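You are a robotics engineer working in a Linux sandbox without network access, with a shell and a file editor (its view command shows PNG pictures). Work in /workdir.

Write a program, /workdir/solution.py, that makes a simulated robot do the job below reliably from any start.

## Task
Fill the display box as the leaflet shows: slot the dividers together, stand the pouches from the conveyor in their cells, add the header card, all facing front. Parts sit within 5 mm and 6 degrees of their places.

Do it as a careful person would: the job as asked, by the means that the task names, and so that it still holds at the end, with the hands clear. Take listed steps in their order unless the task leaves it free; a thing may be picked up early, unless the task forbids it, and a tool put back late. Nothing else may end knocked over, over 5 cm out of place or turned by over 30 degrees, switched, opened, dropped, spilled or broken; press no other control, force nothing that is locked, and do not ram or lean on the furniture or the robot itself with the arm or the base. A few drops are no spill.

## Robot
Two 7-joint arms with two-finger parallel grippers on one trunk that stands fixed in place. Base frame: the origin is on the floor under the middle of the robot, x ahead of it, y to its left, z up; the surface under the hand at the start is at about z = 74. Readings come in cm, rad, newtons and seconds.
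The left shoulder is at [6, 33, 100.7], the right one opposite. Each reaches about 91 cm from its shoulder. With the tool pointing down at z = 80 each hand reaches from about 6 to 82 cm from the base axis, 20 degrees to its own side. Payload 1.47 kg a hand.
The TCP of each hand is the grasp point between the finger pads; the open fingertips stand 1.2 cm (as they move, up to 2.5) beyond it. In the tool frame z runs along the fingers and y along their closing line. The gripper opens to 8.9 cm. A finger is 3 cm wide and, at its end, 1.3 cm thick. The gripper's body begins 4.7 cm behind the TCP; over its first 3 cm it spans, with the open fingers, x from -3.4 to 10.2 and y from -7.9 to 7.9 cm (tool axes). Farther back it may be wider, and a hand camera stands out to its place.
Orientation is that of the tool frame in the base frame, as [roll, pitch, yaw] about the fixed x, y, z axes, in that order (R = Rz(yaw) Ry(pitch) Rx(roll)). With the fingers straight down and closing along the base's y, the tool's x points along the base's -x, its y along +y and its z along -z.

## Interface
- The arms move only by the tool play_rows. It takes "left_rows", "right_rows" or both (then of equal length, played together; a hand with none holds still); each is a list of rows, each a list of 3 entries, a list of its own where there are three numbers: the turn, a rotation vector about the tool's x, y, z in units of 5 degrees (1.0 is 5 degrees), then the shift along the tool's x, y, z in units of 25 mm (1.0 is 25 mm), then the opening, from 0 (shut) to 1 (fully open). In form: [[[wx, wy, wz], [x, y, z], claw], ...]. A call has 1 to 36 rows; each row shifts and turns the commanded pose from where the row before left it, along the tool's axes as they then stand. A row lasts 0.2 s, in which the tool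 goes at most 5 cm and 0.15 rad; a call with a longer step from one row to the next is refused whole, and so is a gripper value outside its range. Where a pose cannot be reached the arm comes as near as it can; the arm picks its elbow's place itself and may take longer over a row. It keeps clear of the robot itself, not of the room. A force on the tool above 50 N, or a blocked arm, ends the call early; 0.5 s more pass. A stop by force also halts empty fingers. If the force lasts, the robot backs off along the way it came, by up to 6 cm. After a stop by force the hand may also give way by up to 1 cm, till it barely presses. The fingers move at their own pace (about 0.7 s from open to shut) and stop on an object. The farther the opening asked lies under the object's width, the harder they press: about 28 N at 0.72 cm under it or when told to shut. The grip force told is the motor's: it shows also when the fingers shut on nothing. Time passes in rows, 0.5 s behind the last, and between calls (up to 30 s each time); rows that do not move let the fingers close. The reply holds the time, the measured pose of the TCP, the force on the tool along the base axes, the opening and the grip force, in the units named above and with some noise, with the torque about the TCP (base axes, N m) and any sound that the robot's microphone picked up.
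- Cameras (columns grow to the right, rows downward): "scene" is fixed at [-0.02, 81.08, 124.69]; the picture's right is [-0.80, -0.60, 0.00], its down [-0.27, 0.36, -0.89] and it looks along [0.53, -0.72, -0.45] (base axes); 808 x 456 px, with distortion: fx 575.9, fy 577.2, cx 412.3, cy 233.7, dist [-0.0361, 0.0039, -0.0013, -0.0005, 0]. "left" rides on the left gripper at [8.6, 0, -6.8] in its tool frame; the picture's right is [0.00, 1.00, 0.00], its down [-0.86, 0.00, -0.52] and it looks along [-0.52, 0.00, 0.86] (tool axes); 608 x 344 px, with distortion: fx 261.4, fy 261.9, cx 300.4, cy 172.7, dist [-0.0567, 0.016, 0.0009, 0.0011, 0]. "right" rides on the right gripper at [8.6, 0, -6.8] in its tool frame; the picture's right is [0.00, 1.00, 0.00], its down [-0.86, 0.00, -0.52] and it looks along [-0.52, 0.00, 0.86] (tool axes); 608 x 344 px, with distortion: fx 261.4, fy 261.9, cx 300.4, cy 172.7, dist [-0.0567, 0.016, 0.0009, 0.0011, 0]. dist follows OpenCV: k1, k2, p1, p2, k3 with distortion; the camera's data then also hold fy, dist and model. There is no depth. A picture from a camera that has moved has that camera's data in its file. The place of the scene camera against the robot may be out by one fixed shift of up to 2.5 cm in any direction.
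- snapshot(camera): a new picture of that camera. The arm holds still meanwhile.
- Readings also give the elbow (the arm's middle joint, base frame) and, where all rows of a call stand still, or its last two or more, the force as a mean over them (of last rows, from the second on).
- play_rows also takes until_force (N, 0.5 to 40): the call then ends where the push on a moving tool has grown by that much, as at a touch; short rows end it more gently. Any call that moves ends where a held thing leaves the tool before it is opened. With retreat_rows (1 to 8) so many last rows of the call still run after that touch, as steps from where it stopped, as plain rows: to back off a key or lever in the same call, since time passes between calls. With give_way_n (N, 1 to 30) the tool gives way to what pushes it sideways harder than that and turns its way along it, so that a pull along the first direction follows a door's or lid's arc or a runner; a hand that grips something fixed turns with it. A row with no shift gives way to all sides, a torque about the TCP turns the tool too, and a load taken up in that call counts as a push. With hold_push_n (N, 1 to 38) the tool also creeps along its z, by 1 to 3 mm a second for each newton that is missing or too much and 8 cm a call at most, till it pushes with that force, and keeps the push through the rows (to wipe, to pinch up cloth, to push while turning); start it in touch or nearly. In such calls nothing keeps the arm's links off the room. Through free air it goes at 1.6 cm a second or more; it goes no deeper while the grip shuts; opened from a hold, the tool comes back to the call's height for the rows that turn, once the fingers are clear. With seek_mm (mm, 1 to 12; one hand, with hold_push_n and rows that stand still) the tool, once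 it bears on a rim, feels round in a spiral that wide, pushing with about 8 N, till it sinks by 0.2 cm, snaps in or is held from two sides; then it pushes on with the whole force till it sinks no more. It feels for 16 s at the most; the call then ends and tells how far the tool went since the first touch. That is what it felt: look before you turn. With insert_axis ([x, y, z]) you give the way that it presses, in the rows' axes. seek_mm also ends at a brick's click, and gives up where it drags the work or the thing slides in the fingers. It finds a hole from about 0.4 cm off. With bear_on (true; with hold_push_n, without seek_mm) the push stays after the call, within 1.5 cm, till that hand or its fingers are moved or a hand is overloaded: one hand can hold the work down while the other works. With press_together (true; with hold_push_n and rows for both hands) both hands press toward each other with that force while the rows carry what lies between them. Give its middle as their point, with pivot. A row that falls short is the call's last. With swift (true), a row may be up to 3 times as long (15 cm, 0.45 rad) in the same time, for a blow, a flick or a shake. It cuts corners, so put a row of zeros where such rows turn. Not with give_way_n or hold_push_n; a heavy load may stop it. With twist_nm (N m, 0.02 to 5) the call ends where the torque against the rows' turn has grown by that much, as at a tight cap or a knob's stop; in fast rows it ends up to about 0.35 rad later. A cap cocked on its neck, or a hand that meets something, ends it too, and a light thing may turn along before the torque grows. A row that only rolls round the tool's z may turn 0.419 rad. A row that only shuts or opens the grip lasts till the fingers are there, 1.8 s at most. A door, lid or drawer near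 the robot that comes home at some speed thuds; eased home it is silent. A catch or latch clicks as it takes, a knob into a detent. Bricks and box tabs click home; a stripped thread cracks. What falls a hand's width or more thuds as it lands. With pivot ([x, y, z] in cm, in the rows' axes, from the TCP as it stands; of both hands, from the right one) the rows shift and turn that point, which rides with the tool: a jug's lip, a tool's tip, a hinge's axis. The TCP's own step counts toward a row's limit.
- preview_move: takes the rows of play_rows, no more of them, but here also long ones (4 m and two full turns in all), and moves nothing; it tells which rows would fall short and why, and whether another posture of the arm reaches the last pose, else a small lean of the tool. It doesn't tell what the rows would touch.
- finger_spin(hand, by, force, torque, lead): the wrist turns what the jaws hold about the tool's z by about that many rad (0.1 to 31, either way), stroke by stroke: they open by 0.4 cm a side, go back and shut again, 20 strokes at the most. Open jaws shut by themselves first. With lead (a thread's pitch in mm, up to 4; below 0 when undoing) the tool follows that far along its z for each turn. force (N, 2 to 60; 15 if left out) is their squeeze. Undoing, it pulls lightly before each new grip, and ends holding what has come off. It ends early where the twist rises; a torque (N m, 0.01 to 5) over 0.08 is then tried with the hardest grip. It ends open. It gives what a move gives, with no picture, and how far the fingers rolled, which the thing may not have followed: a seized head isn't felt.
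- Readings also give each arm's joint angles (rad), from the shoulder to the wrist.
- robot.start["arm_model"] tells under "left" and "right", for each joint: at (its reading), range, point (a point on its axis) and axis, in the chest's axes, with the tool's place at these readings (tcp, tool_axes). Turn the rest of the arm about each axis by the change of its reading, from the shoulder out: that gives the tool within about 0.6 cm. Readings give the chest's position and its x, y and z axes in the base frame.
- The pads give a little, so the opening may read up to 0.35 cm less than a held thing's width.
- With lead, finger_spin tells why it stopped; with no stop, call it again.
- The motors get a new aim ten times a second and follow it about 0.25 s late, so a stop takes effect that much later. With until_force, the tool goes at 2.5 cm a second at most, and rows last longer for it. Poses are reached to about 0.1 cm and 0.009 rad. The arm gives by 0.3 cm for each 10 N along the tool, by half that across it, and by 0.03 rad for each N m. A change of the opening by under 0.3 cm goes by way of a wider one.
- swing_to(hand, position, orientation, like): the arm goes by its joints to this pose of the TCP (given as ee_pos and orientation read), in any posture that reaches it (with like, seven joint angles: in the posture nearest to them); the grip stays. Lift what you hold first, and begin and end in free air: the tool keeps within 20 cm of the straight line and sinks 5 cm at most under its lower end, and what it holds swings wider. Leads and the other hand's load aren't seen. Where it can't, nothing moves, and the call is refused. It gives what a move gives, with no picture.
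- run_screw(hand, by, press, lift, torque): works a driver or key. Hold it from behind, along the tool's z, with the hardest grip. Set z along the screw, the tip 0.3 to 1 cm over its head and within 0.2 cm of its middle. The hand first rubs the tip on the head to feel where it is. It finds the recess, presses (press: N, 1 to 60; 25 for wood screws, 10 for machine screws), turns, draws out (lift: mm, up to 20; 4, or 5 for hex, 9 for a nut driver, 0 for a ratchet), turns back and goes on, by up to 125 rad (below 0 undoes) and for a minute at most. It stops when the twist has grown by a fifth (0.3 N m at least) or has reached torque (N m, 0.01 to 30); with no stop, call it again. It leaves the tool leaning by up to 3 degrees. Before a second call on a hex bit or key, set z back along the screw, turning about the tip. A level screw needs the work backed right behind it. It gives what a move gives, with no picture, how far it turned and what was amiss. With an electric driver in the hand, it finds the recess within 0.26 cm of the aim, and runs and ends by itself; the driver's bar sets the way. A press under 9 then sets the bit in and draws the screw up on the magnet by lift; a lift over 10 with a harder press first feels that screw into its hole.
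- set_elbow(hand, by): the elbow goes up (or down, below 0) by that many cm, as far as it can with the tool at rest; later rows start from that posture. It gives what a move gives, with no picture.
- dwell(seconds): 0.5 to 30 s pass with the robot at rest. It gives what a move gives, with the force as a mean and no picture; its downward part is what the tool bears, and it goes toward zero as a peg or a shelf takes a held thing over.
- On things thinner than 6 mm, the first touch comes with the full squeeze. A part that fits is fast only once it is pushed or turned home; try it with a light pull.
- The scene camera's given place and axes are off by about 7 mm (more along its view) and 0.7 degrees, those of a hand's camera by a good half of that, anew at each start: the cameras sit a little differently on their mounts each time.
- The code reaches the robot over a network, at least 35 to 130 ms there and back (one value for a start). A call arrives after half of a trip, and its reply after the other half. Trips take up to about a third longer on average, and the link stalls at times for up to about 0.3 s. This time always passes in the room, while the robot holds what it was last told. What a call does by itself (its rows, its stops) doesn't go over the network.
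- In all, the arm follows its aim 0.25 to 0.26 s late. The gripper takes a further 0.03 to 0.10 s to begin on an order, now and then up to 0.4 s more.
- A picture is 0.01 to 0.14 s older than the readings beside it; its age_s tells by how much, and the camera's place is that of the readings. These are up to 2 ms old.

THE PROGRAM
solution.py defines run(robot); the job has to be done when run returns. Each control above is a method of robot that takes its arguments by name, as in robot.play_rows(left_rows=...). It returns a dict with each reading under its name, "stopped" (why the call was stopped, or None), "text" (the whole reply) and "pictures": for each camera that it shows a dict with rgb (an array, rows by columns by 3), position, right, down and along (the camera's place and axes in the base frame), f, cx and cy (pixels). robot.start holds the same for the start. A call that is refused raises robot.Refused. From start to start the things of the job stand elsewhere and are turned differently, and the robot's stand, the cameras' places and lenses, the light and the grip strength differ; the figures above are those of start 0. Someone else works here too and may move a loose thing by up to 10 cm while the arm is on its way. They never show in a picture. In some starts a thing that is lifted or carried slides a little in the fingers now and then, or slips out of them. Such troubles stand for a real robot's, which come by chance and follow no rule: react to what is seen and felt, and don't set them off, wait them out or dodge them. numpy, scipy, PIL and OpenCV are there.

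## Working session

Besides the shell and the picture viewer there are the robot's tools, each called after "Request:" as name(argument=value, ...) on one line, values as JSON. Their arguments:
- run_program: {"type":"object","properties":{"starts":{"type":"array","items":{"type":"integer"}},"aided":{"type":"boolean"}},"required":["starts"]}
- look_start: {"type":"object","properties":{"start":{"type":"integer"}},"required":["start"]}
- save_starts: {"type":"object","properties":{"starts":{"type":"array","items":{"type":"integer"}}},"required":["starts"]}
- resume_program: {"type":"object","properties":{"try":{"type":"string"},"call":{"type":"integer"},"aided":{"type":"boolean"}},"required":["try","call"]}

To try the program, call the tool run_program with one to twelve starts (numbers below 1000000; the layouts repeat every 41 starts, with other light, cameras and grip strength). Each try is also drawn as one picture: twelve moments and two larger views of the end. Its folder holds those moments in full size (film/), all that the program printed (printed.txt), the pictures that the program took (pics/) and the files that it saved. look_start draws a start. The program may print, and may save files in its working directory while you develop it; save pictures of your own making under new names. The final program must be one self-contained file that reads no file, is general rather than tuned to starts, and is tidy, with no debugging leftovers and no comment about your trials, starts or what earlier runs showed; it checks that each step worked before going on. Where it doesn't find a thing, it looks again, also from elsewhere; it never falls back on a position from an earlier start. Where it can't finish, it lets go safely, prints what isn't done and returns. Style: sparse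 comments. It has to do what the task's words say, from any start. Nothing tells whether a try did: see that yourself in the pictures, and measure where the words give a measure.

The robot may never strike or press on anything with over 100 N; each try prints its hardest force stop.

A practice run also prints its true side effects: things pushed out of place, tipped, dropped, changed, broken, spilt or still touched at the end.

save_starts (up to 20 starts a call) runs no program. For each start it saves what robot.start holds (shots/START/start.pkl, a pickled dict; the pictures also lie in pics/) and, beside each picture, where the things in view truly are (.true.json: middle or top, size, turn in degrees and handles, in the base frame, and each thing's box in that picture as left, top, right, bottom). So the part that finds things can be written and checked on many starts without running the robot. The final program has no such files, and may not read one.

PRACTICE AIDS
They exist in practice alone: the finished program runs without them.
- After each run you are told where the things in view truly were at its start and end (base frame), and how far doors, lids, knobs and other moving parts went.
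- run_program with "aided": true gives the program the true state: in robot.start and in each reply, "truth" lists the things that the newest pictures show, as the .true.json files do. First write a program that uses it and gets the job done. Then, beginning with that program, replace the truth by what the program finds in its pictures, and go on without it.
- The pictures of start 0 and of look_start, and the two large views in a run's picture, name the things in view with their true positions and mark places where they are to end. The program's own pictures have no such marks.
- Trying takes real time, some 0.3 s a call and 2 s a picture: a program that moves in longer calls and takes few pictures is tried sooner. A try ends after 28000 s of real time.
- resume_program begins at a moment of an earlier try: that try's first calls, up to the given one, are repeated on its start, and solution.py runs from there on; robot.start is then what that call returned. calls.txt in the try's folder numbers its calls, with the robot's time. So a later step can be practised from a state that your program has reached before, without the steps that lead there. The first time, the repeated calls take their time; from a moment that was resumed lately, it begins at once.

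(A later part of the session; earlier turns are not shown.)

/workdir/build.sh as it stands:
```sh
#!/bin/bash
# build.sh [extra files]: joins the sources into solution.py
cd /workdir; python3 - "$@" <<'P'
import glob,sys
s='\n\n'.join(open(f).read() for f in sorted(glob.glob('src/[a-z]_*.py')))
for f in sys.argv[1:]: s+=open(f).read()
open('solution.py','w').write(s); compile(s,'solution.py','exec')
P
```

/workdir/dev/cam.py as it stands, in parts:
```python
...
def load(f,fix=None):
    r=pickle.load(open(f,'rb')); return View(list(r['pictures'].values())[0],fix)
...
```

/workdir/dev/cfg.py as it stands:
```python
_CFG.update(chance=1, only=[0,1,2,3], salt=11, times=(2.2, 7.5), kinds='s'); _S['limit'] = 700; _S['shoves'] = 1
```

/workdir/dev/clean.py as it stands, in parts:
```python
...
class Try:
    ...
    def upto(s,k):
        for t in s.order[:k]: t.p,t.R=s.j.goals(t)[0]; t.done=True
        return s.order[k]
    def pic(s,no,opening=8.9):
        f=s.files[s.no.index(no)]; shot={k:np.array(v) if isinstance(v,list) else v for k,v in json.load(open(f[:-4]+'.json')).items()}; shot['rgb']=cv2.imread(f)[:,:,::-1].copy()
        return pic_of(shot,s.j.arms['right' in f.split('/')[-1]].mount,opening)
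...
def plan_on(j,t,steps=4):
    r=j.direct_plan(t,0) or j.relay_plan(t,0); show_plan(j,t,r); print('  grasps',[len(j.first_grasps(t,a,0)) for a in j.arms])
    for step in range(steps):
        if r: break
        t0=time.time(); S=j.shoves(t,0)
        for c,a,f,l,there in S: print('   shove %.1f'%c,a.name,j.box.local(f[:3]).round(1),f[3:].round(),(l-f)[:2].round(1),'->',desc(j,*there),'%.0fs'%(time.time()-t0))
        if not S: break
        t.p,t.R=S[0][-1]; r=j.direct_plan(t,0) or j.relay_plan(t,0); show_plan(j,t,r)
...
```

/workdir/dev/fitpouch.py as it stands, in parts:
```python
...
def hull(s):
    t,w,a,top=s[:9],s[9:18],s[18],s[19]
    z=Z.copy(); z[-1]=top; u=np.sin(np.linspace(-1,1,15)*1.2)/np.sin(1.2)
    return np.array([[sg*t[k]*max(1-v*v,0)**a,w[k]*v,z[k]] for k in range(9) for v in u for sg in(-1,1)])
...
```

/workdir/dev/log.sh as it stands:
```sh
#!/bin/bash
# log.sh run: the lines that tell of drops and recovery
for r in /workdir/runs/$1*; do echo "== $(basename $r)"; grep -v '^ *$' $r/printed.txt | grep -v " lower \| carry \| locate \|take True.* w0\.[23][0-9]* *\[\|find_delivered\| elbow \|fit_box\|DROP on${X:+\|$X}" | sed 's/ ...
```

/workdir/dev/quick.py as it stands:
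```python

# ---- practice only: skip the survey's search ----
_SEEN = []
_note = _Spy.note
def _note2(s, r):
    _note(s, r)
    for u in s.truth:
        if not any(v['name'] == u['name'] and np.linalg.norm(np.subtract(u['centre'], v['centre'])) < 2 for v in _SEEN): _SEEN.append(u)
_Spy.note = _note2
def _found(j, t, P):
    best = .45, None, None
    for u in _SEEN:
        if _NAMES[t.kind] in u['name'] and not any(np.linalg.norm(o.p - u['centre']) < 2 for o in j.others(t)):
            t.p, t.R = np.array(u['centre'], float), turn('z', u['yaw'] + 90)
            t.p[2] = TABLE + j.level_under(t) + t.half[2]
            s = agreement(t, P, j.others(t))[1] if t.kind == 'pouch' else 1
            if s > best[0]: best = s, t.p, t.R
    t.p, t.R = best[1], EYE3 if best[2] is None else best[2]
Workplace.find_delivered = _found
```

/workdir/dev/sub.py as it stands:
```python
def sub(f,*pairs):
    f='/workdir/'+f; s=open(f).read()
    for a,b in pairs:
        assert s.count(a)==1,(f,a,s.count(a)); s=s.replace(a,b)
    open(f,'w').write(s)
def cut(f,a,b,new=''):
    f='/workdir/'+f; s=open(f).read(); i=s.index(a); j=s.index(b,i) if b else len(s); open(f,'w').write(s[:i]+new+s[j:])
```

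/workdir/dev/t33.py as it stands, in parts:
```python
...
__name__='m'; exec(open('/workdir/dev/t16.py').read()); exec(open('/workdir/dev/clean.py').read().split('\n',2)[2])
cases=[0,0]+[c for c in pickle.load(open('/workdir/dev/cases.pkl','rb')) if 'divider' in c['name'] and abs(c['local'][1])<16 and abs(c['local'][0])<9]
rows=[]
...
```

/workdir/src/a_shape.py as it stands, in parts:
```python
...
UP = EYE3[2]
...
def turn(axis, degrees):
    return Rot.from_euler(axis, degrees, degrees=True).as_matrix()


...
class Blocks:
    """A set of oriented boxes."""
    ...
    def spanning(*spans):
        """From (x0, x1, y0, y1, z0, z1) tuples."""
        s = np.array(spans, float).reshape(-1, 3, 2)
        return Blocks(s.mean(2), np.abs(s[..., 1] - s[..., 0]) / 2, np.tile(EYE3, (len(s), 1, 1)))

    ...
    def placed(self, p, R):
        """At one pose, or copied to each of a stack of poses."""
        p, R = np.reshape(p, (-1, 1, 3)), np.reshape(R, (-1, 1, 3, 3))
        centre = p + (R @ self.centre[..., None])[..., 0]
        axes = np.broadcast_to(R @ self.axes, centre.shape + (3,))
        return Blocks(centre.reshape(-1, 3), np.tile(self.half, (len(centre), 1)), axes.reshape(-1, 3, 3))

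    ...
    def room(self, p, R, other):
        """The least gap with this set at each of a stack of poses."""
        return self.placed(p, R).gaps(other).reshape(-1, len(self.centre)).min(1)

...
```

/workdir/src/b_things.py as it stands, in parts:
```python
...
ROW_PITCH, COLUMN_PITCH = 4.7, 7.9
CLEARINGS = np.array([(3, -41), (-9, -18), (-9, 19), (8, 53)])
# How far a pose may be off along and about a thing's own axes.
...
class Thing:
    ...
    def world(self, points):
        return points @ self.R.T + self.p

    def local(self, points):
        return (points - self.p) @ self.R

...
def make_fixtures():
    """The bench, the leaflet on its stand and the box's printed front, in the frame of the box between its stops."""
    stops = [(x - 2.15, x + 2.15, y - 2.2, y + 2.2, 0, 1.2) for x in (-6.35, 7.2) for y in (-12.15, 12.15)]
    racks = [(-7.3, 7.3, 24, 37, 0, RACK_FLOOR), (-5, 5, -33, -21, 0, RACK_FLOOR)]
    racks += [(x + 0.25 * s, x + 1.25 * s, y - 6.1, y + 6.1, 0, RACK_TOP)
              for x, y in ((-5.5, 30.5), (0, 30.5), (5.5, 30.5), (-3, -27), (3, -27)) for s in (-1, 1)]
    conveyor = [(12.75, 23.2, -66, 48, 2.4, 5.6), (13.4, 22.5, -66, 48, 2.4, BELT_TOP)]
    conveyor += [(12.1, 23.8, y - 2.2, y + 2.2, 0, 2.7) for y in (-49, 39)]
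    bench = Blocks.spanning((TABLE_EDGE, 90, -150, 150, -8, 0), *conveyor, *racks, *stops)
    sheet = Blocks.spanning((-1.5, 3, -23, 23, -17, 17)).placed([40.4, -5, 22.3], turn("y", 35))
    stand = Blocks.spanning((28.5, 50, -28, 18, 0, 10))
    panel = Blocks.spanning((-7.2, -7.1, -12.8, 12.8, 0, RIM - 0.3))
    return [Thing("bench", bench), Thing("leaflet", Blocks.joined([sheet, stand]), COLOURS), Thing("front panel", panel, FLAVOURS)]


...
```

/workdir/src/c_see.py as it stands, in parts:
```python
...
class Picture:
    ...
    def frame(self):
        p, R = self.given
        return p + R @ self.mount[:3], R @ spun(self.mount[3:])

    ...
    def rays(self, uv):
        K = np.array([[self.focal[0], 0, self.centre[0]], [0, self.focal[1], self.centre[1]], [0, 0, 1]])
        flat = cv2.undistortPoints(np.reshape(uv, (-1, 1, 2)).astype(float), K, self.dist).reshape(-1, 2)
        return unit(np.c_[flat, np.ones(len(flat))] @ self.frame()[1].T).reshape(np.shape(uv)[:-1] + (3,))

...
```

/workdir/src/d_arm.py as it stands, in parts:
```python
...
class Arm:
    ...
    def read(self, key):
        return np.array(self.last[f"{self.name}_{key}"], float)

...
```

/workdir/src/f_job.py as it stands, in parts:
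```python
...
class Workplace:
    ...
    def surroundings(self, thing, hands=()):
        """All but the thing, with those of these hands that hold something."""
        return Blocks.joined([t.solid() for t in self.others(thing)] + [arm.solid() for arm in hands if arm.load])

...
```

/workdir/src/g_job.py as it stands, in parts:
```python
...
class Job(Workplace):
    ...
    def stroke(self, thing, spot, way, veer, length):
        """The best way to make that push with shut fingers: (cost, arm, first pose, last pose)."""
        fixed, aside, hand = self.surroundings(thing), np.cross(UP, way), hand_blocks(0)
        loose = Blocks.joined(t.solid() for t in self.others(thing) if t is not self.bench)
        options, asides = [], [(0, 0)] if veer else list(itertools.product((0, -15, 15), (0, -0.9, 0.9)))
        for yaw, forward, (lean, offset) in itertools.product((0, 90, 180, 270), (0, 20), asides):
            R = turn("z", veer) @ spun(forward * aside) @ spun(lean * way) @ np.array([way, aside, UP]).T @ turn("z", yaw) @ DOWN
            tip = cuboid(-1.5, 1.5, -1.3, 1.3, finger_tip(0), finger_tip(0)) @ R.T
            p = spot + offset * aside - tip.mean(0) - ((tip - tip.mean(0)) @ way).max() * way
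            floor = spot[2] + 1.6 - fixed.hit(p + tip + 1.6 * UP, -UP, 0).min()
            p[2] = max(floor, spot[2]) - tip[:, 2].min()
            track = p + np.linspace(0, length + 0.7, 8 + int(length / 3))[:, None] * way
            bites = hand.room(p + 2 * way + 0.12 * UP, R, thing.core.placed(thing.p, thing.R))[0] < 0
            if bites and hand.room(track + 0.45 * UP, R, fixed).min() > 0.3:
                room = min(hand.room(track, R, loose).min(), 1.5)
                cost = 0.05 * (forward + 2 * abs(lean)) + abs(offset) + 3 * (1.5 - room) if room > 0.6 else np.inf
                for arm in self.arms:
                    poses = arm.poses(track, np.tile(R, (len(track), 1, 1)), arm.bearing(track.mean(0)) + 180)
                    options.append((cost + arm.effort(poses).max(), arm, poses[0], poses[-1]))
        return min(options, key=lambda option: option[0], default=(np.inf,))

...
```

View /tmp/m.png

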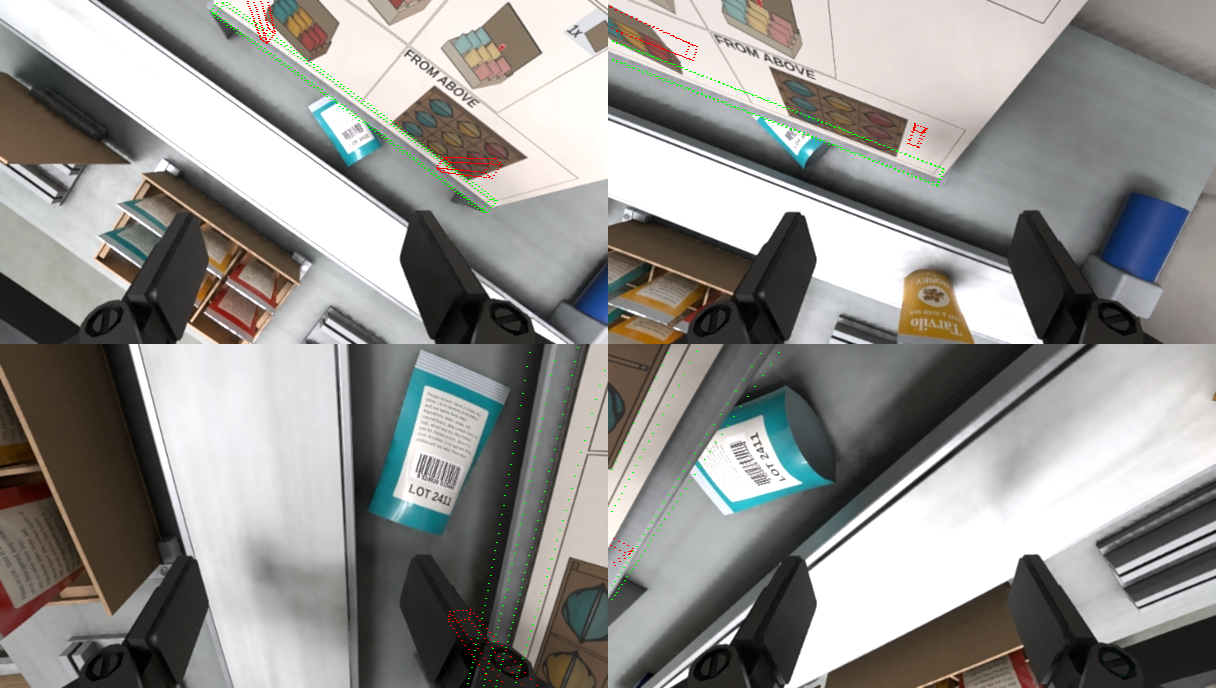

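```bash
cd /workdir && python3 - <<'EOF'
exec(open('/workdir/dev/sub.py').read())
sub('src/b_things.py',
('''    sheet = Blocks.spanning((-1.5, 3, -23, 23, -17, 17)).placed([40.4, -5, 22.3], turn("y", 35))
    stand = Blocks.spanning((28.5, 50, -28, 18, 0, 10))
''','''    sheet = Blocks.spanning((-0.8, 2, -22, 22, -16.5, 17)).placed([40.4, -5, 22.3], turn("y", 36))
    stand = Blocks.spanning((29.7, 34, -27, 17, 7.7, 9.8), *[(30.3, 50, y - 2, y + 2, 0, 10) for y in (-24.5, 14.5)])
'''),
('''[(3, -41), (-9, -18), (-9, 19), (8, 53)]''','''[(3, -41), (-9, -18), (-9, 19), (8, 53), (31, -38), (31, 28)]'''))
sub('src/g_job.py',
('''(0, -15, 15), (0, -0.9, 0.9)))''','''(0, -15, 15, -30, 30), (0, -0.9, 0.9)))'''))
EOF
cat > dev/t34.py <<'EOF'
exec(open('/workdir/dev/clean.py').read())
T=Try('042_start3010'); j=T.j; t=T.upto(12); rng=np.random.default_rng(int(sys.argv[1]))
for x,y,a in eval(sys.argv[2]):
    t.R=turn('z',a)@turn('y',99); t.p=j.box.world(np.array([x,y,-(t.hull@t.R[2]).min()])); t.pushes=[]; print('CASE',x,y,a,'room %.1f'%t.core.room(t.p+.2*UP,t.R,j.surroundings(t))[0]); plan_on(j,t,3)
EOF
(python3 dev/t34.py 0 "[(29.8,-5.9,75),(28,5,-90)]" > /tmp/a0 2>&1 & python3 dev/t34.py 0 "[(30,-12,180),(30,0,0),(29,-35,40)]" > /tmp/a1 2>&1; wait); cat /tmp/a0 /tmp/a1 | cut -c1-170
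```

```text
CASE 29.8 -5.9 75 room 0.2
  plan None
  grasps [0, 0]
   shove 110.5 right [27.8 -5.5  5.1] [360. -15.   0.] [-0.  -3.2] -> [29.8  -8.4   1.73] y-15 t90 n[ 0. -0. -1.] 13s
  plan None
CASE 28 5 -90 room 0.2
  plan None
  grasps [0, 0]
   shove 94.8 left [26.5 13.   4.1] [ -0. -15.   0.] [-0.  -5.2] -> [28.    0.5   1.73] y-180 t90 n[ 0.  0. -1.] 18s
   shove 96.1 right [26.7 11.3  5.9] [270.  -0. -30.] [-0.  -5.2] -> [28.    0.5   1.73] y-180 t90 n[ 0.  0. -1.] 18s
   shove 97.3 right [26.7 11.3  5.9] [270.  -0. -30.] [ -0.  -19.2] -> [ 28.   -13.5    1.73] y-180 t90 n[ 0.  0. -1.] 18s
  plan None
   shove 89.4 right [26.5 -6.9  4.3] [360. -15.  -0.] [0.  7.2] -> [28.    7.    1.73] y-180 t90 n[ 0.  0. -1.] 27s
   shove 91.2 right [26.5 -6.9  4.3] [360. -15.  -0.] [0.  5.2] -> [28.    5.    1.73] y-180 t90 n[ 0.  0. -1.] 27s
   shove 91.3 right [26.5 -5.   4.1] [360. -15.  -0.] [0.  7.2] -> [28.    7.    1.73] y-180 t90 n[ 0.  0. -1.] 27s
  plan None
   shove 92.2 left [26.5 14.9  4.3] [ -0. -15.   0.] [-0.  -4.2] -> [28.    3.5   1.73] y-180 t90 n[ 0.  0. -1.] 19s
   shove 93.5 left [26.7 12.6  6. ] [259.  23. -28.] [-0.  -4.2] -> [28.    3.5   1.73] y-180 t90 n[ 0.  0. -1.] 19s
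   shove 96.0 left [26.5 14.9  4.3] [ -0. -15.   0.] [-0.  -7.7] -> [28.    0.    1.73] y-180 t90 n[ 0.  0. -1.] 19s
  plan None
CASE 30 -12 180 room 0.2
  plan None
  grasps [0, 0]
CASE 30 0 0 room 0.2
  plan None
  grasps [0, 0]
   shove 87.3 right [26.7 -5.2  4.1] [360. -15.  -0.] [ 0.  10.2] -> [30.    9.5   1.25] y-90 t99 n[-0.16  0.   -0.99] 30s
   shove 89.1 right [26.7 -5.2  4.1] [360. -15.  -0.] [0.  8.2] -> [30.    7.5   1.73] y-90 t90 n[-0.  0. -1.] 30s
   shove 89.8 left [26.1 -3.3  5.2] [180.  30.   0.] [ 0.  10.2] -> [30.    9.5   1.25] y-90 t99 n[-0.16  0.   -0.99] 30s
  plan None
   shove 89.0 left [26.7 14.7  4.1] [ -0. -15.   0.] [-0.  -3.2] -> [30.    7.    1.73] y-90 t90 n[-0.  0. -1.] 13s
   shove 91.0 left [26.7 11.8  5.3] [90.  0. 15.] [-0.  -3.2] -> [30.    7.    1.73] y-90 t90 n[-0.  0. -1.] 13s
   shove 91.0 left [26.7 12.8  5.1] [ -0. -15.   0.] [-0.  -3.2] -> [30.    7.    1.73] y-90 t90 n[-0.  0. -1.] 13s
  plan None
   shove 85.9 right [26.7  1.8  4.3] [360. -15.  -0.] [0.  3.2] -> [30.    9.5   1.73] y-90 t90 n[-0.  0. -1.] 20s
   shove 86.7 right [27.   3.5  5.1] [90. -0. 30.] [0.  3.2] -> [30.    9.5   1.73] y-90 t90 n[-0.  0. -1.] 20s
   shove 88.2 right [27.   4.7  5.4] [270.   0. -30.] [0.  3.2] -> [30.    9.5   1.73] y-90 t90 n[-0.  0. -1.] 20s
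  plan None
CASE 29 -35 40 room -0.0
  plan ('offer', 10.6, 'right', 4.7, array([40., -6., -0.]), array([-1.68,  0.  ,  0.55]))
  grasps [0, 1]
```

```bash
cd /workdir && cat > /tmp/t.py <<'EOF'
exec(open('/workdir/dev/clean.py').read())
T=Try('042_start3010'); j=T.j
for k,uv in ((366,(223,39)),(366,(218,34)),(366,(452,200)),(373,(37,248)),(373,(24,232))):
    P=T.pic(k); e=P.frame()[0]; r=P.rays(np.array(uv,float)); print(k,j.box.local(e+r*(74-e[2])/r[2]))
ims=[cv2.resize(np.clip(T.pic(k).image[v:v+70,u:u+90,::-1]*1.6,0,255).astype(np.uint8),None,fx=4,fy=4,interpolation=cv2.INTER_CUBIC) for k,u,v in ((366,190,0),(366,420,160),(373,0,210))]
cv2.imwrite('/tmp/m.png',np.hstack(ims))
EOF
python3 /tmp/t.py
```

```text
366 [29.71 17.33 -0.  ]
366 [29.9  18.43 -0.  ]
366 [ 30.44 -26.74  -0.  ]
373 [29.96 17.38 -0.  ]
373 [31.75 15.69 -0.  ]
```

View /tmp/m.png

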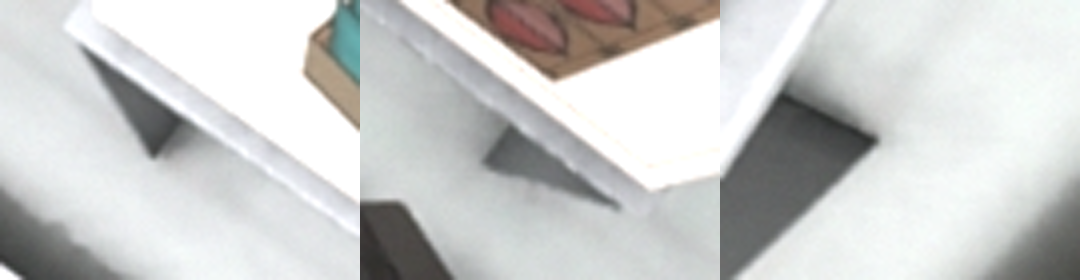

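```bash
cd /workdir && python3 - <<'EOF'
exec(open('/workdir/dev/sub.py').read())
sub('src/b_things.py',
('''(29.7, 34, -27, 17, 7.7, 9.8), *[(30.3, 50, y - 2, y + 2, 0, 10) for y in (-24.5, 14.5)])''','''(29.6, 34, -28, 18.5, 7, 9.8), *[(29.6, 50, y - 1.2, y + 1.2, 0, 10) for y in (-27.2, 17.5)])'''))
import pickle,numpy as np
C=pickle.load(open('dev/cases.pkl','rb'))
print(' '.join(f"{c['run'][:3]}:{c['local'].round().astype(int).tolist()}T{c['tilt']}".replace(' ','') for c in C if 'pouch' in c['name']))
EOF
for r in runs/0[0-4]*/printed.txt; do grep -B1 "SLIP" $r | grep -v "^--" | awk -v r=${r:5:3} '/DROP on/{skip=1;next} /SLIP/{if(!skip)print r,$0; skip=0}' ; done | grep -v "^048" | awk '{$2=$3=$4=$5=$6="";print}' | sed 's/  */ /g; s/\[0.0s\]//; s/divider//; s/after//; s/moved//' | sort -k2,2 -s | awk '{printf "%s; ", $0}' | cut -c1-5000
```

```text
013:[7,-25,3]T79 017:[8,13,9]T54 017:[33,25,1]T99 017:[15,22,12]T0 019:[19,61,1]T99 019:[-13,-28,1]T99 020:[16,20,12]T0 020:[5,-20,5]T44 020:[11,0,8]T86 028:[18,-13,12]T0 031:[12,12,6]T22 031:[6,-17,5]T0 031:[-11,-26,1]T99 031:[10,27,2]T89 031:[10,27,2]T89 031:[16,35,7]T99 031:[4,8,6]T11 031:[-4,-6,8]T42 031:[-2,-38,2]T94 031:[10,6,6]T0 031:[4,-18,1]T99 031:[-11,-26,1]T99 031:[10,12,4]T73 031:[10,12,4]T73 031:[10,12,4]T73 031:[10,12,4]T73 031:[11,4,6]T0 031:[-5,-10,7]T56 031:[-4,-6,8]T45 032:[18,-12,12]T0 032:[21,-11,7]T99 032:[8,-28,6]T0 041:[13,12,7]T72 041:[2,0,8]T61 041:[19,-44,11]T0 041:[-1,11,7]T100 041:[10,24,2]T89 041:[2,0,7]T84 041:[-3,8,8]T81 041:[-21,0,-68]T99 041:[14,19,12]T0 041:[17,-1,12]T0 041:[14,-3,8]T71 041:[-1,-17,6]T0 041:[0,9,7]T101 041:[-4,-6,8]T49 041:[10,-23,4]T58 041:[7,-24,6]T0
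020 header card  0.0 s,  [-0.03 -0.04 0.02] ; 032 header card  4.0 s,  [ 4.02 -12.8 5.25] ; 044 header card  5.7 s,  [ 3.91 -27.56 7.39] ; 013 long   1.6 s,  [-0.14 -0.05 3.46] ; 015 long   12.7 s,  [ 7.93 -30.5 2.57] ; 017 long   4.7 s,  [ 4.09 -7.52 6.59] ; 017 long   5.8 s,  [ 3.52 -19.15 6.83] ; 019 long   0.0 s,  [0.02 0. 0.03] ; 020 long   7.3 s,  [ -2.07 -30.49 6.52] ; 020 long   0.0 s,  [ 0. -0.01 -0.01] ; 020 long   0.0 s,  [ 0.01 -0. 0. ] ; 024 long   1.6 s,  [-0.04 -0. 3.99] ; 029 long   10.4 s,  [ 7.92 -30.56 4.95] ; 031 long   8.4 s,  [ 7.87 -30.44 6.46] ; 032 long   6.0 s,  [ -2.08 -30.56 7.31] ; 044 long   6.1 s,  [ -2.28 -30.61 6.49] ; 013 red pouch  1.8 s,  [ 0.01 -0.01 5.16] ; 017 red pouch  4.7 s,  [ -6.34 -10.37 2.34] ; 019 red pouch  0.0 s,  [-0.01 0. -0.01] ; 019 red pouch  0.0 s,  [-0. -0. 0.] ; 020 red pouch  2.2 s,  [-0.03 -0.05 1.57] ; 020 red pouch  0.0 s,  [ 0.01 -0.01 0.02] ; 020 red pouch  0.0 s,  [-0.01 0.02 0.01] ; 032 red pouch  5.6 s,  [-13.96 14.44 2.05] ; 009 s [71.5, 31.8, 93.8, 177.1, 0.0, -0.1] [([71.5, 31.6, 85.5], -3.0, 0)]; 009 s [65.1, 38.4, 93.7, 88.9, 0.2, -0.3] [([65.1, 38.5, 85.5], -91.0, 0)]; 009 s [65.5, 47.2, 93.7, 79.8, 0.3, -0.1] [([65.5, 47.1, 85.5], -100.0, 0)]; 009 s [50.9, -15.6, 98.2, 101.6, 0.1, -0.2] [([55.0, -23.9, 79.5], -72.0, 0)]; 009 s [63.9, -7.5, 98.2, 150.5, 15.1, 0.1] [([55.5, -2.4, 75.2], 85.0, 99)]; 009 s [40.1, -17.1, 88.4, 270.1, 0.1, 0.2] [([39.9, -16.9, 77.6], -90.0, 4)]; 013 short   5.1 s,  [-4.34 13.02 6.41] ; 015 short   4.6 s,  [-3.63 11. 5.13] ; 017 short   5.7 s,  [-1.11 11.5 5.17] ; 017 short   6.9 s,  [-0.11 13.2 6.41] ; 018 short   5.2 s,  [-3.91 13.14 6.4 ] ; 018 short   4.1 s,  [-1.72 6.48 3.34] ; 018 short   6.2 s,  [-3.05 22.58 6.53] ; 019 short   0.0 s,  [-0.01 -0. 0. ] ; 019 short   0.0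 s,  [ 0.02 0.01 -0.02] ; 020 short   0.0 s,  [ 0. -0. -0.] ; 020 short   0.0 s,  [-0.02 -0.01 0.02] ; 020 short   0.0 s,  [-0.01 0.01 0.01] ; 020 short   0.0 s,  [-0. -0.01 0.01] ; 024 short   0.0 s,  [-0.09 -0. -0.03] ; 024 short   0.0 s,  [-0.03 -0.01 -0.03] ; 024 short   0.0 s,  [ 0. -0.01 0. ] ; 025 short   0.0 s,  [-0.05 -0. -0.07] ; 025 short   0.0 s,  [-0.02 0. -0.01] ; 025 short   0.0 s,  [ 0. -0. -0.] ; 026 short   8.2 s,  [-2.96 23.46 7.16] ; 026 short   3.5 s,  [0.32 3.51 7.25] ; 029 short   4.7 s,  [-0.18 -0.07 8.03] ; 044 short   1.5 s,  [-0.02 0.03 4.04] ; 044 short   2.9 s,  [-0.43 1.22 4.25] ; 013 teal pouch  3.8 s,  [-18.07 4.23 1.36] ; 016 teal pouch  1.5 s,  [-0.03 -0.04 1.54] ; 017 teal pouch  5.8 s,  [-12.9 -20.2 1.38] ; 020 teal pouch  0.0 s,  [ 0.01 -0.01 0.01] ; 031 teal pouch  6.3 s,  [-16.95 4.92 2.57] ; 031 teal pouch  5.8 s,  [-10.48 4.64 8.15] ; 032 teal pouch  1.3 s,  [0. 0.03 2.12] ; 032 teal pouch  3.0 s,  [-3.21 1.06 2.74] ; 017 yellow pouch  4.4 s,  [ -4.44 -19.08 2.44] ; 017 yellow pouch  5.1 s,  [ -4.17 -26.42 1.67] ; 028 yellow pouch  2.8 s,  [-2.88 -1.65 2.01] ; 031 yellow pouch  8.3 s,  [ -9.9 -38.5 3.63] ; 032 yellow pouch  2.4 s,  [-2.38 2.54 3.6 ] ; 032 yellow pouch  1.4 s,  [0.02 0.05 2.01] ; 032 yellow pouch  1.4 s,  [0.05 0.03 2.03] ; 041 yellow pouch  7.6 s,  [-20.3 13.14 6.6 ] ; 
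```

```bash
cd /workdir && echo "_CFG.update(chance=.85, only=[0,1,2,3], salt=12, times=(2.0, 6.3), kinds='ls'); _S['limit'] = 600; _S['shoves'] = 1" > dev/cfg.py; ./build.sh dev/hook.py dev/quick.py dev/inject.py dev/cfg.py; python3 -m pyflakes solution.py 2>&1 | head
```

```text
python3.13: No module named pyflakes
```

Request:
run_program(starts=[2202,2203,2204,2205,2206,2207], aided=true)

```text
start 2202: the program ran to its end; ended at 734 s after 259 calls; force stops 0; side effects: none; picture: runs/049_start2202/film.png
truly, at the start (base frame, cm): long divider strip middle [41.5, 25.5, 77.5], turned -90.0 degrees; short divider strip middle [44.0, -32.0, 77.6], turned -90.0 degrees; long divider strip middle [47.0, 25.5, 77.5], turned -90.0 degrees; short divider strip middle [50.0, -32.0, 77.6], turned -90.0 degrees; header card middle [52.9, 25.5, 83.8], turned -90.0 degrees; mini pouch middle [65.4, 33.8, 85.5], turned -99.0 degrees; mini pouch middle [65.0, 23.5, 85.5], turned -91.0 degrees; mini pouch middle [64.3, 14.5, 85.5], turned -84.0 degrees; mini pouch middle [65.7, 3.0, 85.5], turned -91.0 degrees; mini pouch middle [65.9, -7.1, 85.5], turned 2.0 degrees; mini pouch middle [66.3, -14.6, 85.5], turned 105.0 degrees; mini pouch middle [64.7, -25.9, 85.5], turned -94.0 degrees; mini pouch middle [66.1, -38.4, 85.5], turned -62.0 degrees; mini pouch middle [65.8, -49.7, 85.5], turned -128.0 degrees; display box middle [47.4, -5.0, 77.7], turned -90.0 degrees
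truly, at the end (base frame, cm): long divider strip middle [49.3, -5.2, 77.1], turned 90.0 degrees; short divider strip middle [54.9, -20.6, 75.0], turned -174.0 degrees; long divider strip middle [44.5, -5.1, 77.1], turned 90.0 degrees; short divider strip middle [49.9, -32.0, 77.6], turned -90.0 degrees; header card middle [52.9, 25.5, 83.8], turned -90.0 degrees; mini pouch middle [65.4, 33.8, 85.5], turned -99.0 degrees; mini pouch middle [65.0, 23.5, 85.5], turned -91.0 degrees; mini pouch middle [64.3, 14.5, 85.5], turned -84.0 degrees; mini pouch middle [65.7, 3.0, 85.5], turned -91.0 degrees; mini pouch middle [65.9, -7.1, 85.5], turned 2.0 degrees; mini pouch middle [66.3, -14.6, 85.5], turned 105.0 degrees; mini pouch middle [64.7, -25.9, 85.5], turned -94.0 degrees; mini pouch middle [66.1, -38.4, 85.5], turned -62.0 degrees; mini pouch middle [65.8, -49.7, 85.5], turned -128.0 degrees

start 2203: the program ran to its end; ended at 603 s after 235 calls; force stops 0; side effects: none; picture: runs/049_start2203/film.png
truly, at the start (base frame, cm): long divider strip middle [46.5, 25.5, 77.5], turned -90.0 degrees; short divider strip middle [49.0, -32.0, 77.6], turned -90.0 degrees; long divider strip middle [52.0, 25.5, 77.5], turned -90.0 degrees; short divider strip middle [55.0, -32.0, 77.6], turned -90.0 degrees; header card middle [57.9, 25.5, 83.8], turned -90.0 degrees; mini pouch middle [70.3, 34.2, 85.5], turned -96.0 degrees; mini pouch middle [70.0, 23.0, 85.5], turned -94.0 degrees; mini pouch middle [70.0, 13.5, 85.5], turned -84.0 degrees; mini pouch middle [68.3, 3.4, 85.5], turned 86.0 degrees; mini pouch middle [70.3, -6.8, 85.5], turned -86.0 degrees; mini pouch middle [68.3, -17.5, 85.5], turned 53.0 degrees; mini pouch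 middle [69.1, -27.3, 85.5], turned -89.0 degrees; mini pouch middle [70.7, -36.3, 85.5], turned -85.0 degrees; mini pouch middle [70.0, -46.5, 85.5], turned -93.0 degrees; display box middle [52.4, -5.0, 77.7], turned -90.0 degrees
truly, at the end (base frame, cm): long divider strip middle [54.2, -5.0, 77.1], turned -90.0 degrees; short divider strip middle [51.9, -1.0, 77.1], turned 0.0 degrees; long divider strip middle [49.5, -5.0, 77.1], turned -90.0 degrees; short divider strip middle [51.8, -9.0, 77.1], turned -180.0 degrees; header card middle [58.1, 25.5, 83.8], turned -90.0 degrees; mini pouch middle [70.3, 34.2, 85.5], turned -96.0 degrees; mini pouch middle [70.0, 23.0, 85.5], turned -94.0 degrees; mini pouch middle [70.0, 13.5, 85.5], turned -84.0 degrees; mini pouch middle [68.3, 3.4, 85.5], turned 86.0 degrees; mini pouch middle [70.3, -6.8, 85.5], turned -86.0 degrees; mini pouch middle [68.3, -17.5, 85.5], turned 53.0 degrees; mini pouch middle [69.1, -27.3, 85.5], turned -89.0 degrees; mini pouch middle [70.7, -36.3, 85.5], turned -85.0 degrees; mini pouch middle [70.0, -46.5, 85.5], turned -93.0 degrees

start 2204: the program ran to its end; ended at 384 s after 129 calls; force stops 0; side effects: none; picture: runs/049_start2204/film.png
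truly, at the start (base frame, cm): long divider strip middle [41.5, 30.5, 77.5], turned -90.0 degrees; short divider strip middle [44.0, -27.0, 77.6], turned -90.0 degrees; long divider strip middle [47.0, 30.5, 77.5], turned -90.0 degrees; short divider strip middle [50.0, -27.0, 77.6], turned -90.0 degrees; header card middle [52.9, 30.5, 83.8], turned -90.0 degrees; mini pouch middle [66.7, 37.9, 85.5], turned -6.0 degrees; mini pouch middle [64.7, 29.9, 85.5], turned -101.0 degrees; mini pouch middle [65.1, 19.9, 85.5], turned -89.0 degrees; mini pouch middle [61.3, 7.8, 85.5], turned 121.0 degrees; mini pouch middle [65.0, -1.5, 85.5], turned -87.0 degrees; mini pouch middle [64.7, -10.9, 85.5], turned -102.0 degrees; mini pouch middle [64.3, -20.2, 85.5], turned -97.0 degrees; mini pouch middle [65.0, -29.4, 85.5], turned -81.0 degrees; mini pouch middle [65.7, -44.1, 85.5], turned -131.0 degrees; display box middle [47.4, 0.0, 77.7], turned -90.0 degrees
truly, at the end (base frame, cm): long divider strip middle [49.4, -0.1, 77.1], turned -90.0 degrees; short divider strip middle [44.0, -27.0, 77.6], turned -90.0 degrees; long divider strip middle [49.6, 25.0, 76.7], turned -90.0 degrees; short divider strip middle [50.0, -27.0, 77.6], turned -90.0 degrees; header card middle [53.1, 30.5, 83.8], turned -90.0 degrees; mini pouch middle [66.7, 37.9, 85.5], turned -6.0 degrees; mini pouch middle [64.7, 29.9, 85.5], turned -101.0 degrees; mini pouch middle [65.1, 19.9, 85.5], turned -89.0 degrees; mini pouch middle [61.3, 7.8, 85.5], turned 121.0 degrees; mini pouch middle [65.0, -1.5, 85.5], turned -87.0 degrees; mini pouch middle [64.7, -10.9, 85.5], turned -102.0 degrees; mini pouch middle [64.3, -20.2, 85.5], turned -97.0 degrees; mini pouch middle [65.0, -29.4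, 85.5], turned -81.0 degrees

start 2205: the program ran to its end; ended at 510 s after 194 calls; force stops 0; side effects: none; picture: runs/049_start2205/film.png
truly, at the start (base frame, cm): long divider strip middle [41.5, 40.5, 77.5], turned -90.0 degrees; short divider strip middle [44.0, -17.0, 77.6], turned -90.0 degrees; long divider strip middle [47.0, 40.5, 77.5], turned -90.0 degrees; short divider strip middle [50.0, -17.0, 77.6], turned -90.0 degrees; header card middle [52.9, 40.5, 83.8], turned -90.0 degrees; mini pouch middle [63.7, 51.7, 85.5], turned 64.0 degrees; mini pouch middle [64.4, 36.6, 85.5], turned -157.0 degrees; mini pouch middle [65.3, 27.8, 85.5], turned -82.0 degrees; mini pouch middle [65.9, 18.5, 85.5], turned -95.0 degrees; mini pouch middle [64.0, 8.8, 85.5], turned -87.0 degrees; mini pouch middle [64.6, 1.0, 85.5], turned 6.0 degrees; mini pouch middle [64.7, -13.1, 85.5], turned 20.0 degrees; mini pouch middle [65.6, -21.5, 85.5], turned -86.0 degrees; mini pouch middle [63.1, -30.7, 85.5], turned -90.0 degrees; display box middle [47.4, 10.0, 77.7], turned -90.0 degrees; display leaflet middle [87.4, 5.7, 96.3], turned -89.0 degrees
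truly, at the end (base frame, cm): long divider strip middle [49.4, 10.2, 77.1], turned -90.0 degrees; short divider strip middle [47.1, 14.1, 77.2], turned 1.0 degrees; long divider strip middle [44.7, 10.2, 77.1], turned -90.0 degrees; short divider strip middle [47.1, 6.2, 77.2], turned -180.0 degrees; header card middle [52.9, 40.5, 83.8], turned -90.0 degrees; mini pouch middle [63.7, 51.7, 85.5], turned 64.0 degrees; mini pouch middle [64.4, 36.6, 85.5], turned -157.0 degrees; mini pouch middle [65.3, 27.8, 85.5], turned -82.0 degrees; mini pouch middle [65.9, 18.5, 85.5], turned -95.0 degrees; mini pouch middle [64.0, 8.8, 85.5], turned -87.0 degrees; mini pouch middle [64.6, 1.0, 85.5], turned 6.0 degrees; mini pouch middle [64.7, -13.1, 85.5], turned 20.0 degrees; mini pouch middle [65.6, -21.5, 85.5], turned -86.0 degrees; mini pouch middle [63.1, -30.7, 85.5], turned -90.0 degrees; nut pouch middle [23.8, -92.5, 92.8], turned -87.0 degrees

start 2206: the program ran to its end; ended at 463 s after 201 calls; force stops 0; side effects: none; picture: runs/049_start2206/film.png
truly, at the start (base frame, cm): long divider strip middle [36.5, 40.5, 77.5], turned -90.0 degrees; short divider strip middle [39.0, -17.0, 77.6], turned -90.0 degrees; long divider strip middle [42.0, 40.5, 77.5], turned -90.0 degrees; short divider strip middle [45.0, -17.0, 77.6], turned -90.0 degrees; header card middle [47.9, 40.5, 83.8], turned -90.0 degrees; mini pouch middle [60.1, 49.1, 85.5], turned -93.0 degrees; mini pouch middle [59.7, 39.0, 85.5], turned -100.0 degrees; mini pouch middle [60.6, 30.0, 85.5], turned -81.0 degrees; mini pouch middle [60.3, 20.1, 85.5], turned -100.0 degrees; mini pouch middle [59.7, 9.9, 85.5], turned -81.0 degrees; mini pouch middle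 [60.0, -1.1, 85.5], turned -105.0 degrees; mini pouch middle [59.5, -10.5, 85.5], turned -87.0 degrees; mini pouch middle [59.2, -20.6, 85.5], turned -78.0 degrees; mini pouch middle [59.8, -31.7, 85.5], turned -88.0 degrees; display box middle [42.4, 10.0, 77.7], turned -90.0 degrees
truly, at the end (base frame, cm): long divider strip middle [44.5, 10.0, 77.1], turned -90.0 degrees; short divider strip middle [42.2, 13.9, 77.1], turned 0.0 degrees; long divider strip middle [39.8, 9.9, 77.1], turned -90.0 degrees; short divider strip middle [42.2, 6.0, 77.1], turned 0.0 degrees; header card middle [48.1, 40.5, 83.8], turned -90.0 degrees; mini pouch middle [60.1, 49.1, 85.5], turned -93.0 degrees; mini pouch middle [59.7, 39.0, 85.5], turned -100.0 degrees; mini pouch middle [60.6, 30.0, 85.5], turned -81.0 degrees; mini pouch middle [60.3, 20.1, 85.5], turned -100.0 degrees; mini pouch middle [59.7, 9.9, 85.5], turned -81.0 degrees; mini pouch middle [60.0, -1.1, 85.5], turned -105.0 degrees; mini pouch middle [59.5, -10.5, 85.5], turned -87.0 degrees; mini pouch middle [59.2, -20.6, 85.5], turned -78.0 degrees; mini pouch middle [59.8, -31.7, 85.5], turned -88.0 degrees; nut pouch middle [18.8, -92.5, 92.8], turned -87.0 degrees

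start 2207: the program ran to its end; ended at 614 s after 243 calls; force stops 0; side effects: none; picture: runs/049_start2207/film.png
truly, at the start (base frame, cm): long divider strip middle [31.5, 30.5, 77.5], turned -90.0 degrees; short divider strip middle [34.0, -27.0, 77.6], turned -90.0 degrees; long divider strip middle [37.0, 30.5, 77.5], turned -90.0 degrees; short divider strip middle [40.0, -27.0, 77.6], turned -90.0 degrees; header card middle [42.9, 30.5, 83.8], turned -90.0 degrees; mini pouch middle [53.2, 42.4, 85.5], turned -96.0 degrees; mini pouch middle [54.3, 29.0, 85.5], turned -95.0 degrees; mini pouch middle [55.0, 18.5, 85.5], turned -84.0 degrees; mini pouch middle [55.0, 7.4, 85.5], turned -84.0 degrees; mini pouch middle [53.7, -2.0, 85.5], turned -100.0 degrees; mini pouch middle [55.1, -12.6, 85.5], turned -90.0 degrees; mini pouch middle [54.6, -22.2, 85.5], turned -84.0 degrees; mini pouch middle [55.0, -31.5, 85.5], turned -83.0 degrees; mini pouch middle [55.2, -51.1, 85.5], turned 114.0 degrees; display box middle [37.4, 0.0, 77.7], turned -90.0 degrees; display leaflet middle [77.4, -5.0, 96.3], turned -90.0 degrees
truly, at the end (base frame, cm): long divider strip middle [39.4, 0.1, 77.1], turned -90.0 degrees; short divider strip middle [37.1, 4.1, 77.2], turned 0.0 degrees; long divider strip middle [34.7, 0.1, 77.1], turned 90.0 degrees; short divider strip middle [37.1, -3.9, 77.1], turned -180.0 degrees; header card middle [43.0, 30.5, 83.8], turned -90.0 degrees; mini pouch middle [53.2, 42.4, 85.5], turned -96.0 degrees; mini pouch middle [54.3, 29.0, 85.5], turned -95.0 degrees; mini pouch middle [55.0, 18.5, 85.5], turned -84.0 degrees; mini pouch middle [55.0, 7.4, 85.5], turned -84.0 degrees; mini pouch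 middle [53.7, -2.0, 85.5], turned -100.0 degrees; mini pouch middle [55.1, -12.6, 85.5], turned -90.0 degrees; mini pouch middle [54.6, -22.2, 85.5], turned -84.0 degrees; mini pouch middle [55.0, -31.5, 85.5], turned -83.0 degrees; mini pouch middle [55.2, -51.1, 85.5], turned 114.0 degrees
```

```bash
cd /workdir && for r in runs/049*; do echo "== $r"; grep "SLIP\|FITTED\|STUCK\|put_aside\|BOX\|shove" $r/printed.txt | awk '{printf "%s %s %s; ", $3,$4,($4=="has_lost"?$6$(NF-3)$(NF-2)$(NF-1):"")}'; echo; grep -m9 -o "TRUE.*\]" $r/printed.txt | sed 's/ \[[0-9.]*s\]//' | uniq | tr '\n' ' '; echo; done; X="FITTED" N=26 W=150 dev/log.sh 049_start2202;  N=22 W=150 dev/log.sh 049_start2204
```

```text
== runs/049_start2202
p19 has_lost long2.8-10.917.52]; p28 FITTED ; p31 has_lost long[-6.916.718.79]; p40 FITTED ; p43 has_lost short2.8715.997.09]; p47 shove ; p49 shove ; p53 shove ; p55 shove ; p57 shove ; p59 shove ; p61 shove ; p65 shove ; p67 shove ; p69 shove ; p69 STUCK ; 
TRUE ['[-1.7 24.3  5.4] y-88 T49', '[ 0.2 30.5  3.6] y-90 T5'] TRUE ['[-10.7  32.8   0.5] y-84 T98'] TRUE ['[  3.6 -16.9   0.9] y-169 T100'] TRUE ['[  8.2 -17.1   0.8] y-174 T103'] 
== runs/049_start2203
p19 has_lost long3.44-18.067.66]; p25 FITTED ; p28 has_lost long-2.08-30.477.21]; p34 FITTED ; p37 has_lost short3.222.197.49]; p46 FITTED ; p49 has_lost short[-0.924.527.34]; p55 FITTED ; 
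TRUE ['[-2.2 17.5  7.3] y-90 T19'] TRUE ['[-2.2  1.1  6. ] y-90 T14'] TRUE ['[ 1.7 -5.6  6.1] y-55 T90'] TRUE ['[  3.  -26.6   3.6] y-90 T0'] 
== runs/049_start2204
p19 has_lost long2.29-16.7.35]; p25 FITTED ; p28 has_lost long[-0.54-7.097.52]; p32 shove ; p34 shove ; p38 shove ; p42 shove ; p42 STUCK ; 
TRUE ['[-3.3 19.5  6.9] y-90 T17'] TRUE ['[ 2.5 27.7  2.7] y-90 T90'] TRUE ['[ 2.5 25.   2.7] y-90 T90'] 
== runs/049_start2205
p19 has_lost long3.49-20.347.39]; p24 has_lost long4.34-14.392.91]; p30 FITTED ; p33 has_lost long-2.19-30.496.45]; p33 FITTED ; p37 FITTED ; p40 has_lost short19.7.6]; p49 FITTED ; 
TRUE ['[-1.9 15.3  7.9] y-90 T22'] TRUE ['[2.1 3.  6.2] y-90 T15'] TRUE ['[  2.  -10.8   6.7] y-127 T100'] 
== runs/049_start2206
p19 has_lost long-3.747.5]; p25 FITTED ; p28 has_lost long[-0.88-9.477.14]; p34 FITTED ; p38 FITTED ; p41 has_lost short[-2.413.937.38]; p47 FITTED ; 
TRUE ['[-2.9 26.6  3.5] y-90 T0'] TRUE ['[-0.7 26.4  5.3] y-91 T0'] TRUE ['[  0.6 -18.    6.3] y-89 T29'] 
== runs/049_start2207
p20 FITTED ; p23 has_lost long[0.090.027.33]; p35 shove ; p42 FITTED ; p45 has_lost short16.157.2]; p51 FITTED ; p55 FITTED ; 
TRUE ['[ 1.8 29.9  2.7] y-91 T90'] TRUE ['[ -0.  -15.8   6.1] y-90 T38'] 
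== 049_start2202
p55 shove True short [8.1 -17.1 0.8] y-174 t100 ERR [-0.09 0.01 0. ] dy0 T103
p57 pin_down True short [8.1 -17.1 0.8] y-174 t104 ERR [-0.09 -0.05 0.02] dy0 T103
p57 relay_plan None
p57 shove True short [8.1 -17.1 0.8] y-174 t104 ERR [-0.09 -0.05 0.02] dy0 T103
p59 pin_down True short [8.2 -17.1 0.8] y6 t104 ERR [-0.05 -0.04 0.02] dy-180 T103
p59 relay_plan None
p59 shove True short [8.2 -17.1 0.8] y6 t104 ERR [-0.05 -0.04 0.02] dy-180 T103
p61 pin_down True short [8.1 -17. 0.7] y6 t101 ERR [-0.08 0.09 -0.09] dy-180 T103
p61 relay_plan None
p61 shove False short [8.1 -17. 0.7] y6 t101 ERR [-0.08 0.09 -0.09] dy-180 T103
p63 search 303 [8.1 -17.3 -0.1] t88 TRUE ['[8.2 -17.1 0.8] y-174 T103']
p65 search 605 [8.1 -17.2 0.6] t105 | 274 [7.1 -13.4 -0.1] t90 TRUE ['[8.2 -17.1 0.8] y-174 T103']
p65 pin_down True short [8.2 -17.1 0.8] y6 t102 ERR [-0.06 -0.05 0.03] dy-180 T103
p65 relay_plan None
p65 shove True short [8.2 -17.1 0.8] y6 t102 ERR [-0.06 -0.05 0.03] dy-180 T103
p67 pin_down True short [8.1 -17.1 0.8] y-174 t103 ERR [-0.14 -0.04 0.03] dy0 T103
p67 relay_plan None
p67 stroke True None at [8.33 -19.77 2.44] [97. 0. 0.] want [8.38 -19.79 2.44] F [-1.4 -1.3 2.9]
p67 shove True short [7.9 -15.6 0.8] y-174 t103 ERR [-0.01 -0.05 -0.17] dy0 T108
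p69 pin_down True short [7.9 -15.7 0.9] y7 t109 ERR [-0.02 -0.07 -0.08] dy-179 T108
p69 relay_plan None
p69 shove False short [7.9 -15.7 0.9] y7 t109 ERR [-0.02 -0.07 -0.08] dy-179 T108
p69 STUCK a short divider can't be reached short [7.9 -15.7 0.9] y7 t109 ERR [-0.02 -0.07 -0.08] dy-179 T108
Stopped: a short divider can't be reached
Not in place: short divider, short divider, header card, teal pouch, teal pouch, teal pouch, yellow pouch, yellow pouch, yellow pouch, red pouch, red 
p69 END cpu 275
== 049_start2204
p32 search 1075 [2.1 27.3 2.4] t90 | 939 [2.1 29.4 2.3] t87 TRUE ['[2.5 27.7 2.7] y-90 T90']
p32 pin_down True long [2.6 27.7 2.7] y-90 t91 ERR [0.06 0.02 -0.01] dy0 T90
p32 relay_plan None
p32 stroke True None at [1.08 38.35 4.54] [85. -21. 14.] want [1.05 38.28 4.56] F [-0.2 1.7 0.8]
p32 shove True long [2.6 25.2 2.7] y-90 t91 ERR [0.06 0.22 -0.01] dy0 T90
p34 pin_down True long [2.6 25. 2.6] y-90 t90 ERR [0.05 -0.01 -0.1 ] dy0 T90
p34 relay_plan None
p34 shove False long [2.6 25. 2.6] y-90 t90 ERR [0.05 -0.01 -0.1 ] dy0 T90
p36 search 662 [2.4 25.2 2.5] t90 | 599 [2.6 22.6 2.2] t89 TRUE ['[2.5 25. 2.7] y-90 T90']
p38 search 1305 [2.5 25.1 2.7] t91 | 1046 [2.2 21.2 1.8] t94 TRUE ['[2.5 25. 2.7] y-90 T90']
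p38 pin_down True long [2.6 25. 2.7] y-90 t90 ERR [0.05 0.01 -0.04] dy0 T90
p38 relay_plan None
p38 shove False long [2.6 25. 2.7] y-90 t90 ERR [0.05 0.01 -0.04] dy0 T90
p40 search 568 [2.3 25.2 2.6] t86 | 472 [2.8 22.2 1.7] t91 TRUE ['[2.5 25. 2.7] y-90 T90']
p42 search 1174 [2.1 25.2 2.7] t86 | 916 [2.6 21. 1.7] t91 TRUE ['[2.5 25. 2.7] y-90 T90']
p42 pin_down True long [2.6 25. 2.7] y-90 t92 ERR [0.04 -0.01 0.02] dy0 T90
p42 relay_plan None
p42 shove False long [2.6 25. 2.7] y-90 t92 ERR [0.04 -0.01 0.02] dy0 T90
p42 STUCK a long divider can't be reached long [2.6 25. 2.7] y-90 t92 ERR [0.04 -0.01 0.02] dy0 T90
Stopped: a long divider can't be reached
Not in place: long divider, short divider, short divider, header card, teal pouch, teal pouch, teal pouch, yellow pouch, yellow pouch, yellow pouch, r
p42 END cpu 164
```

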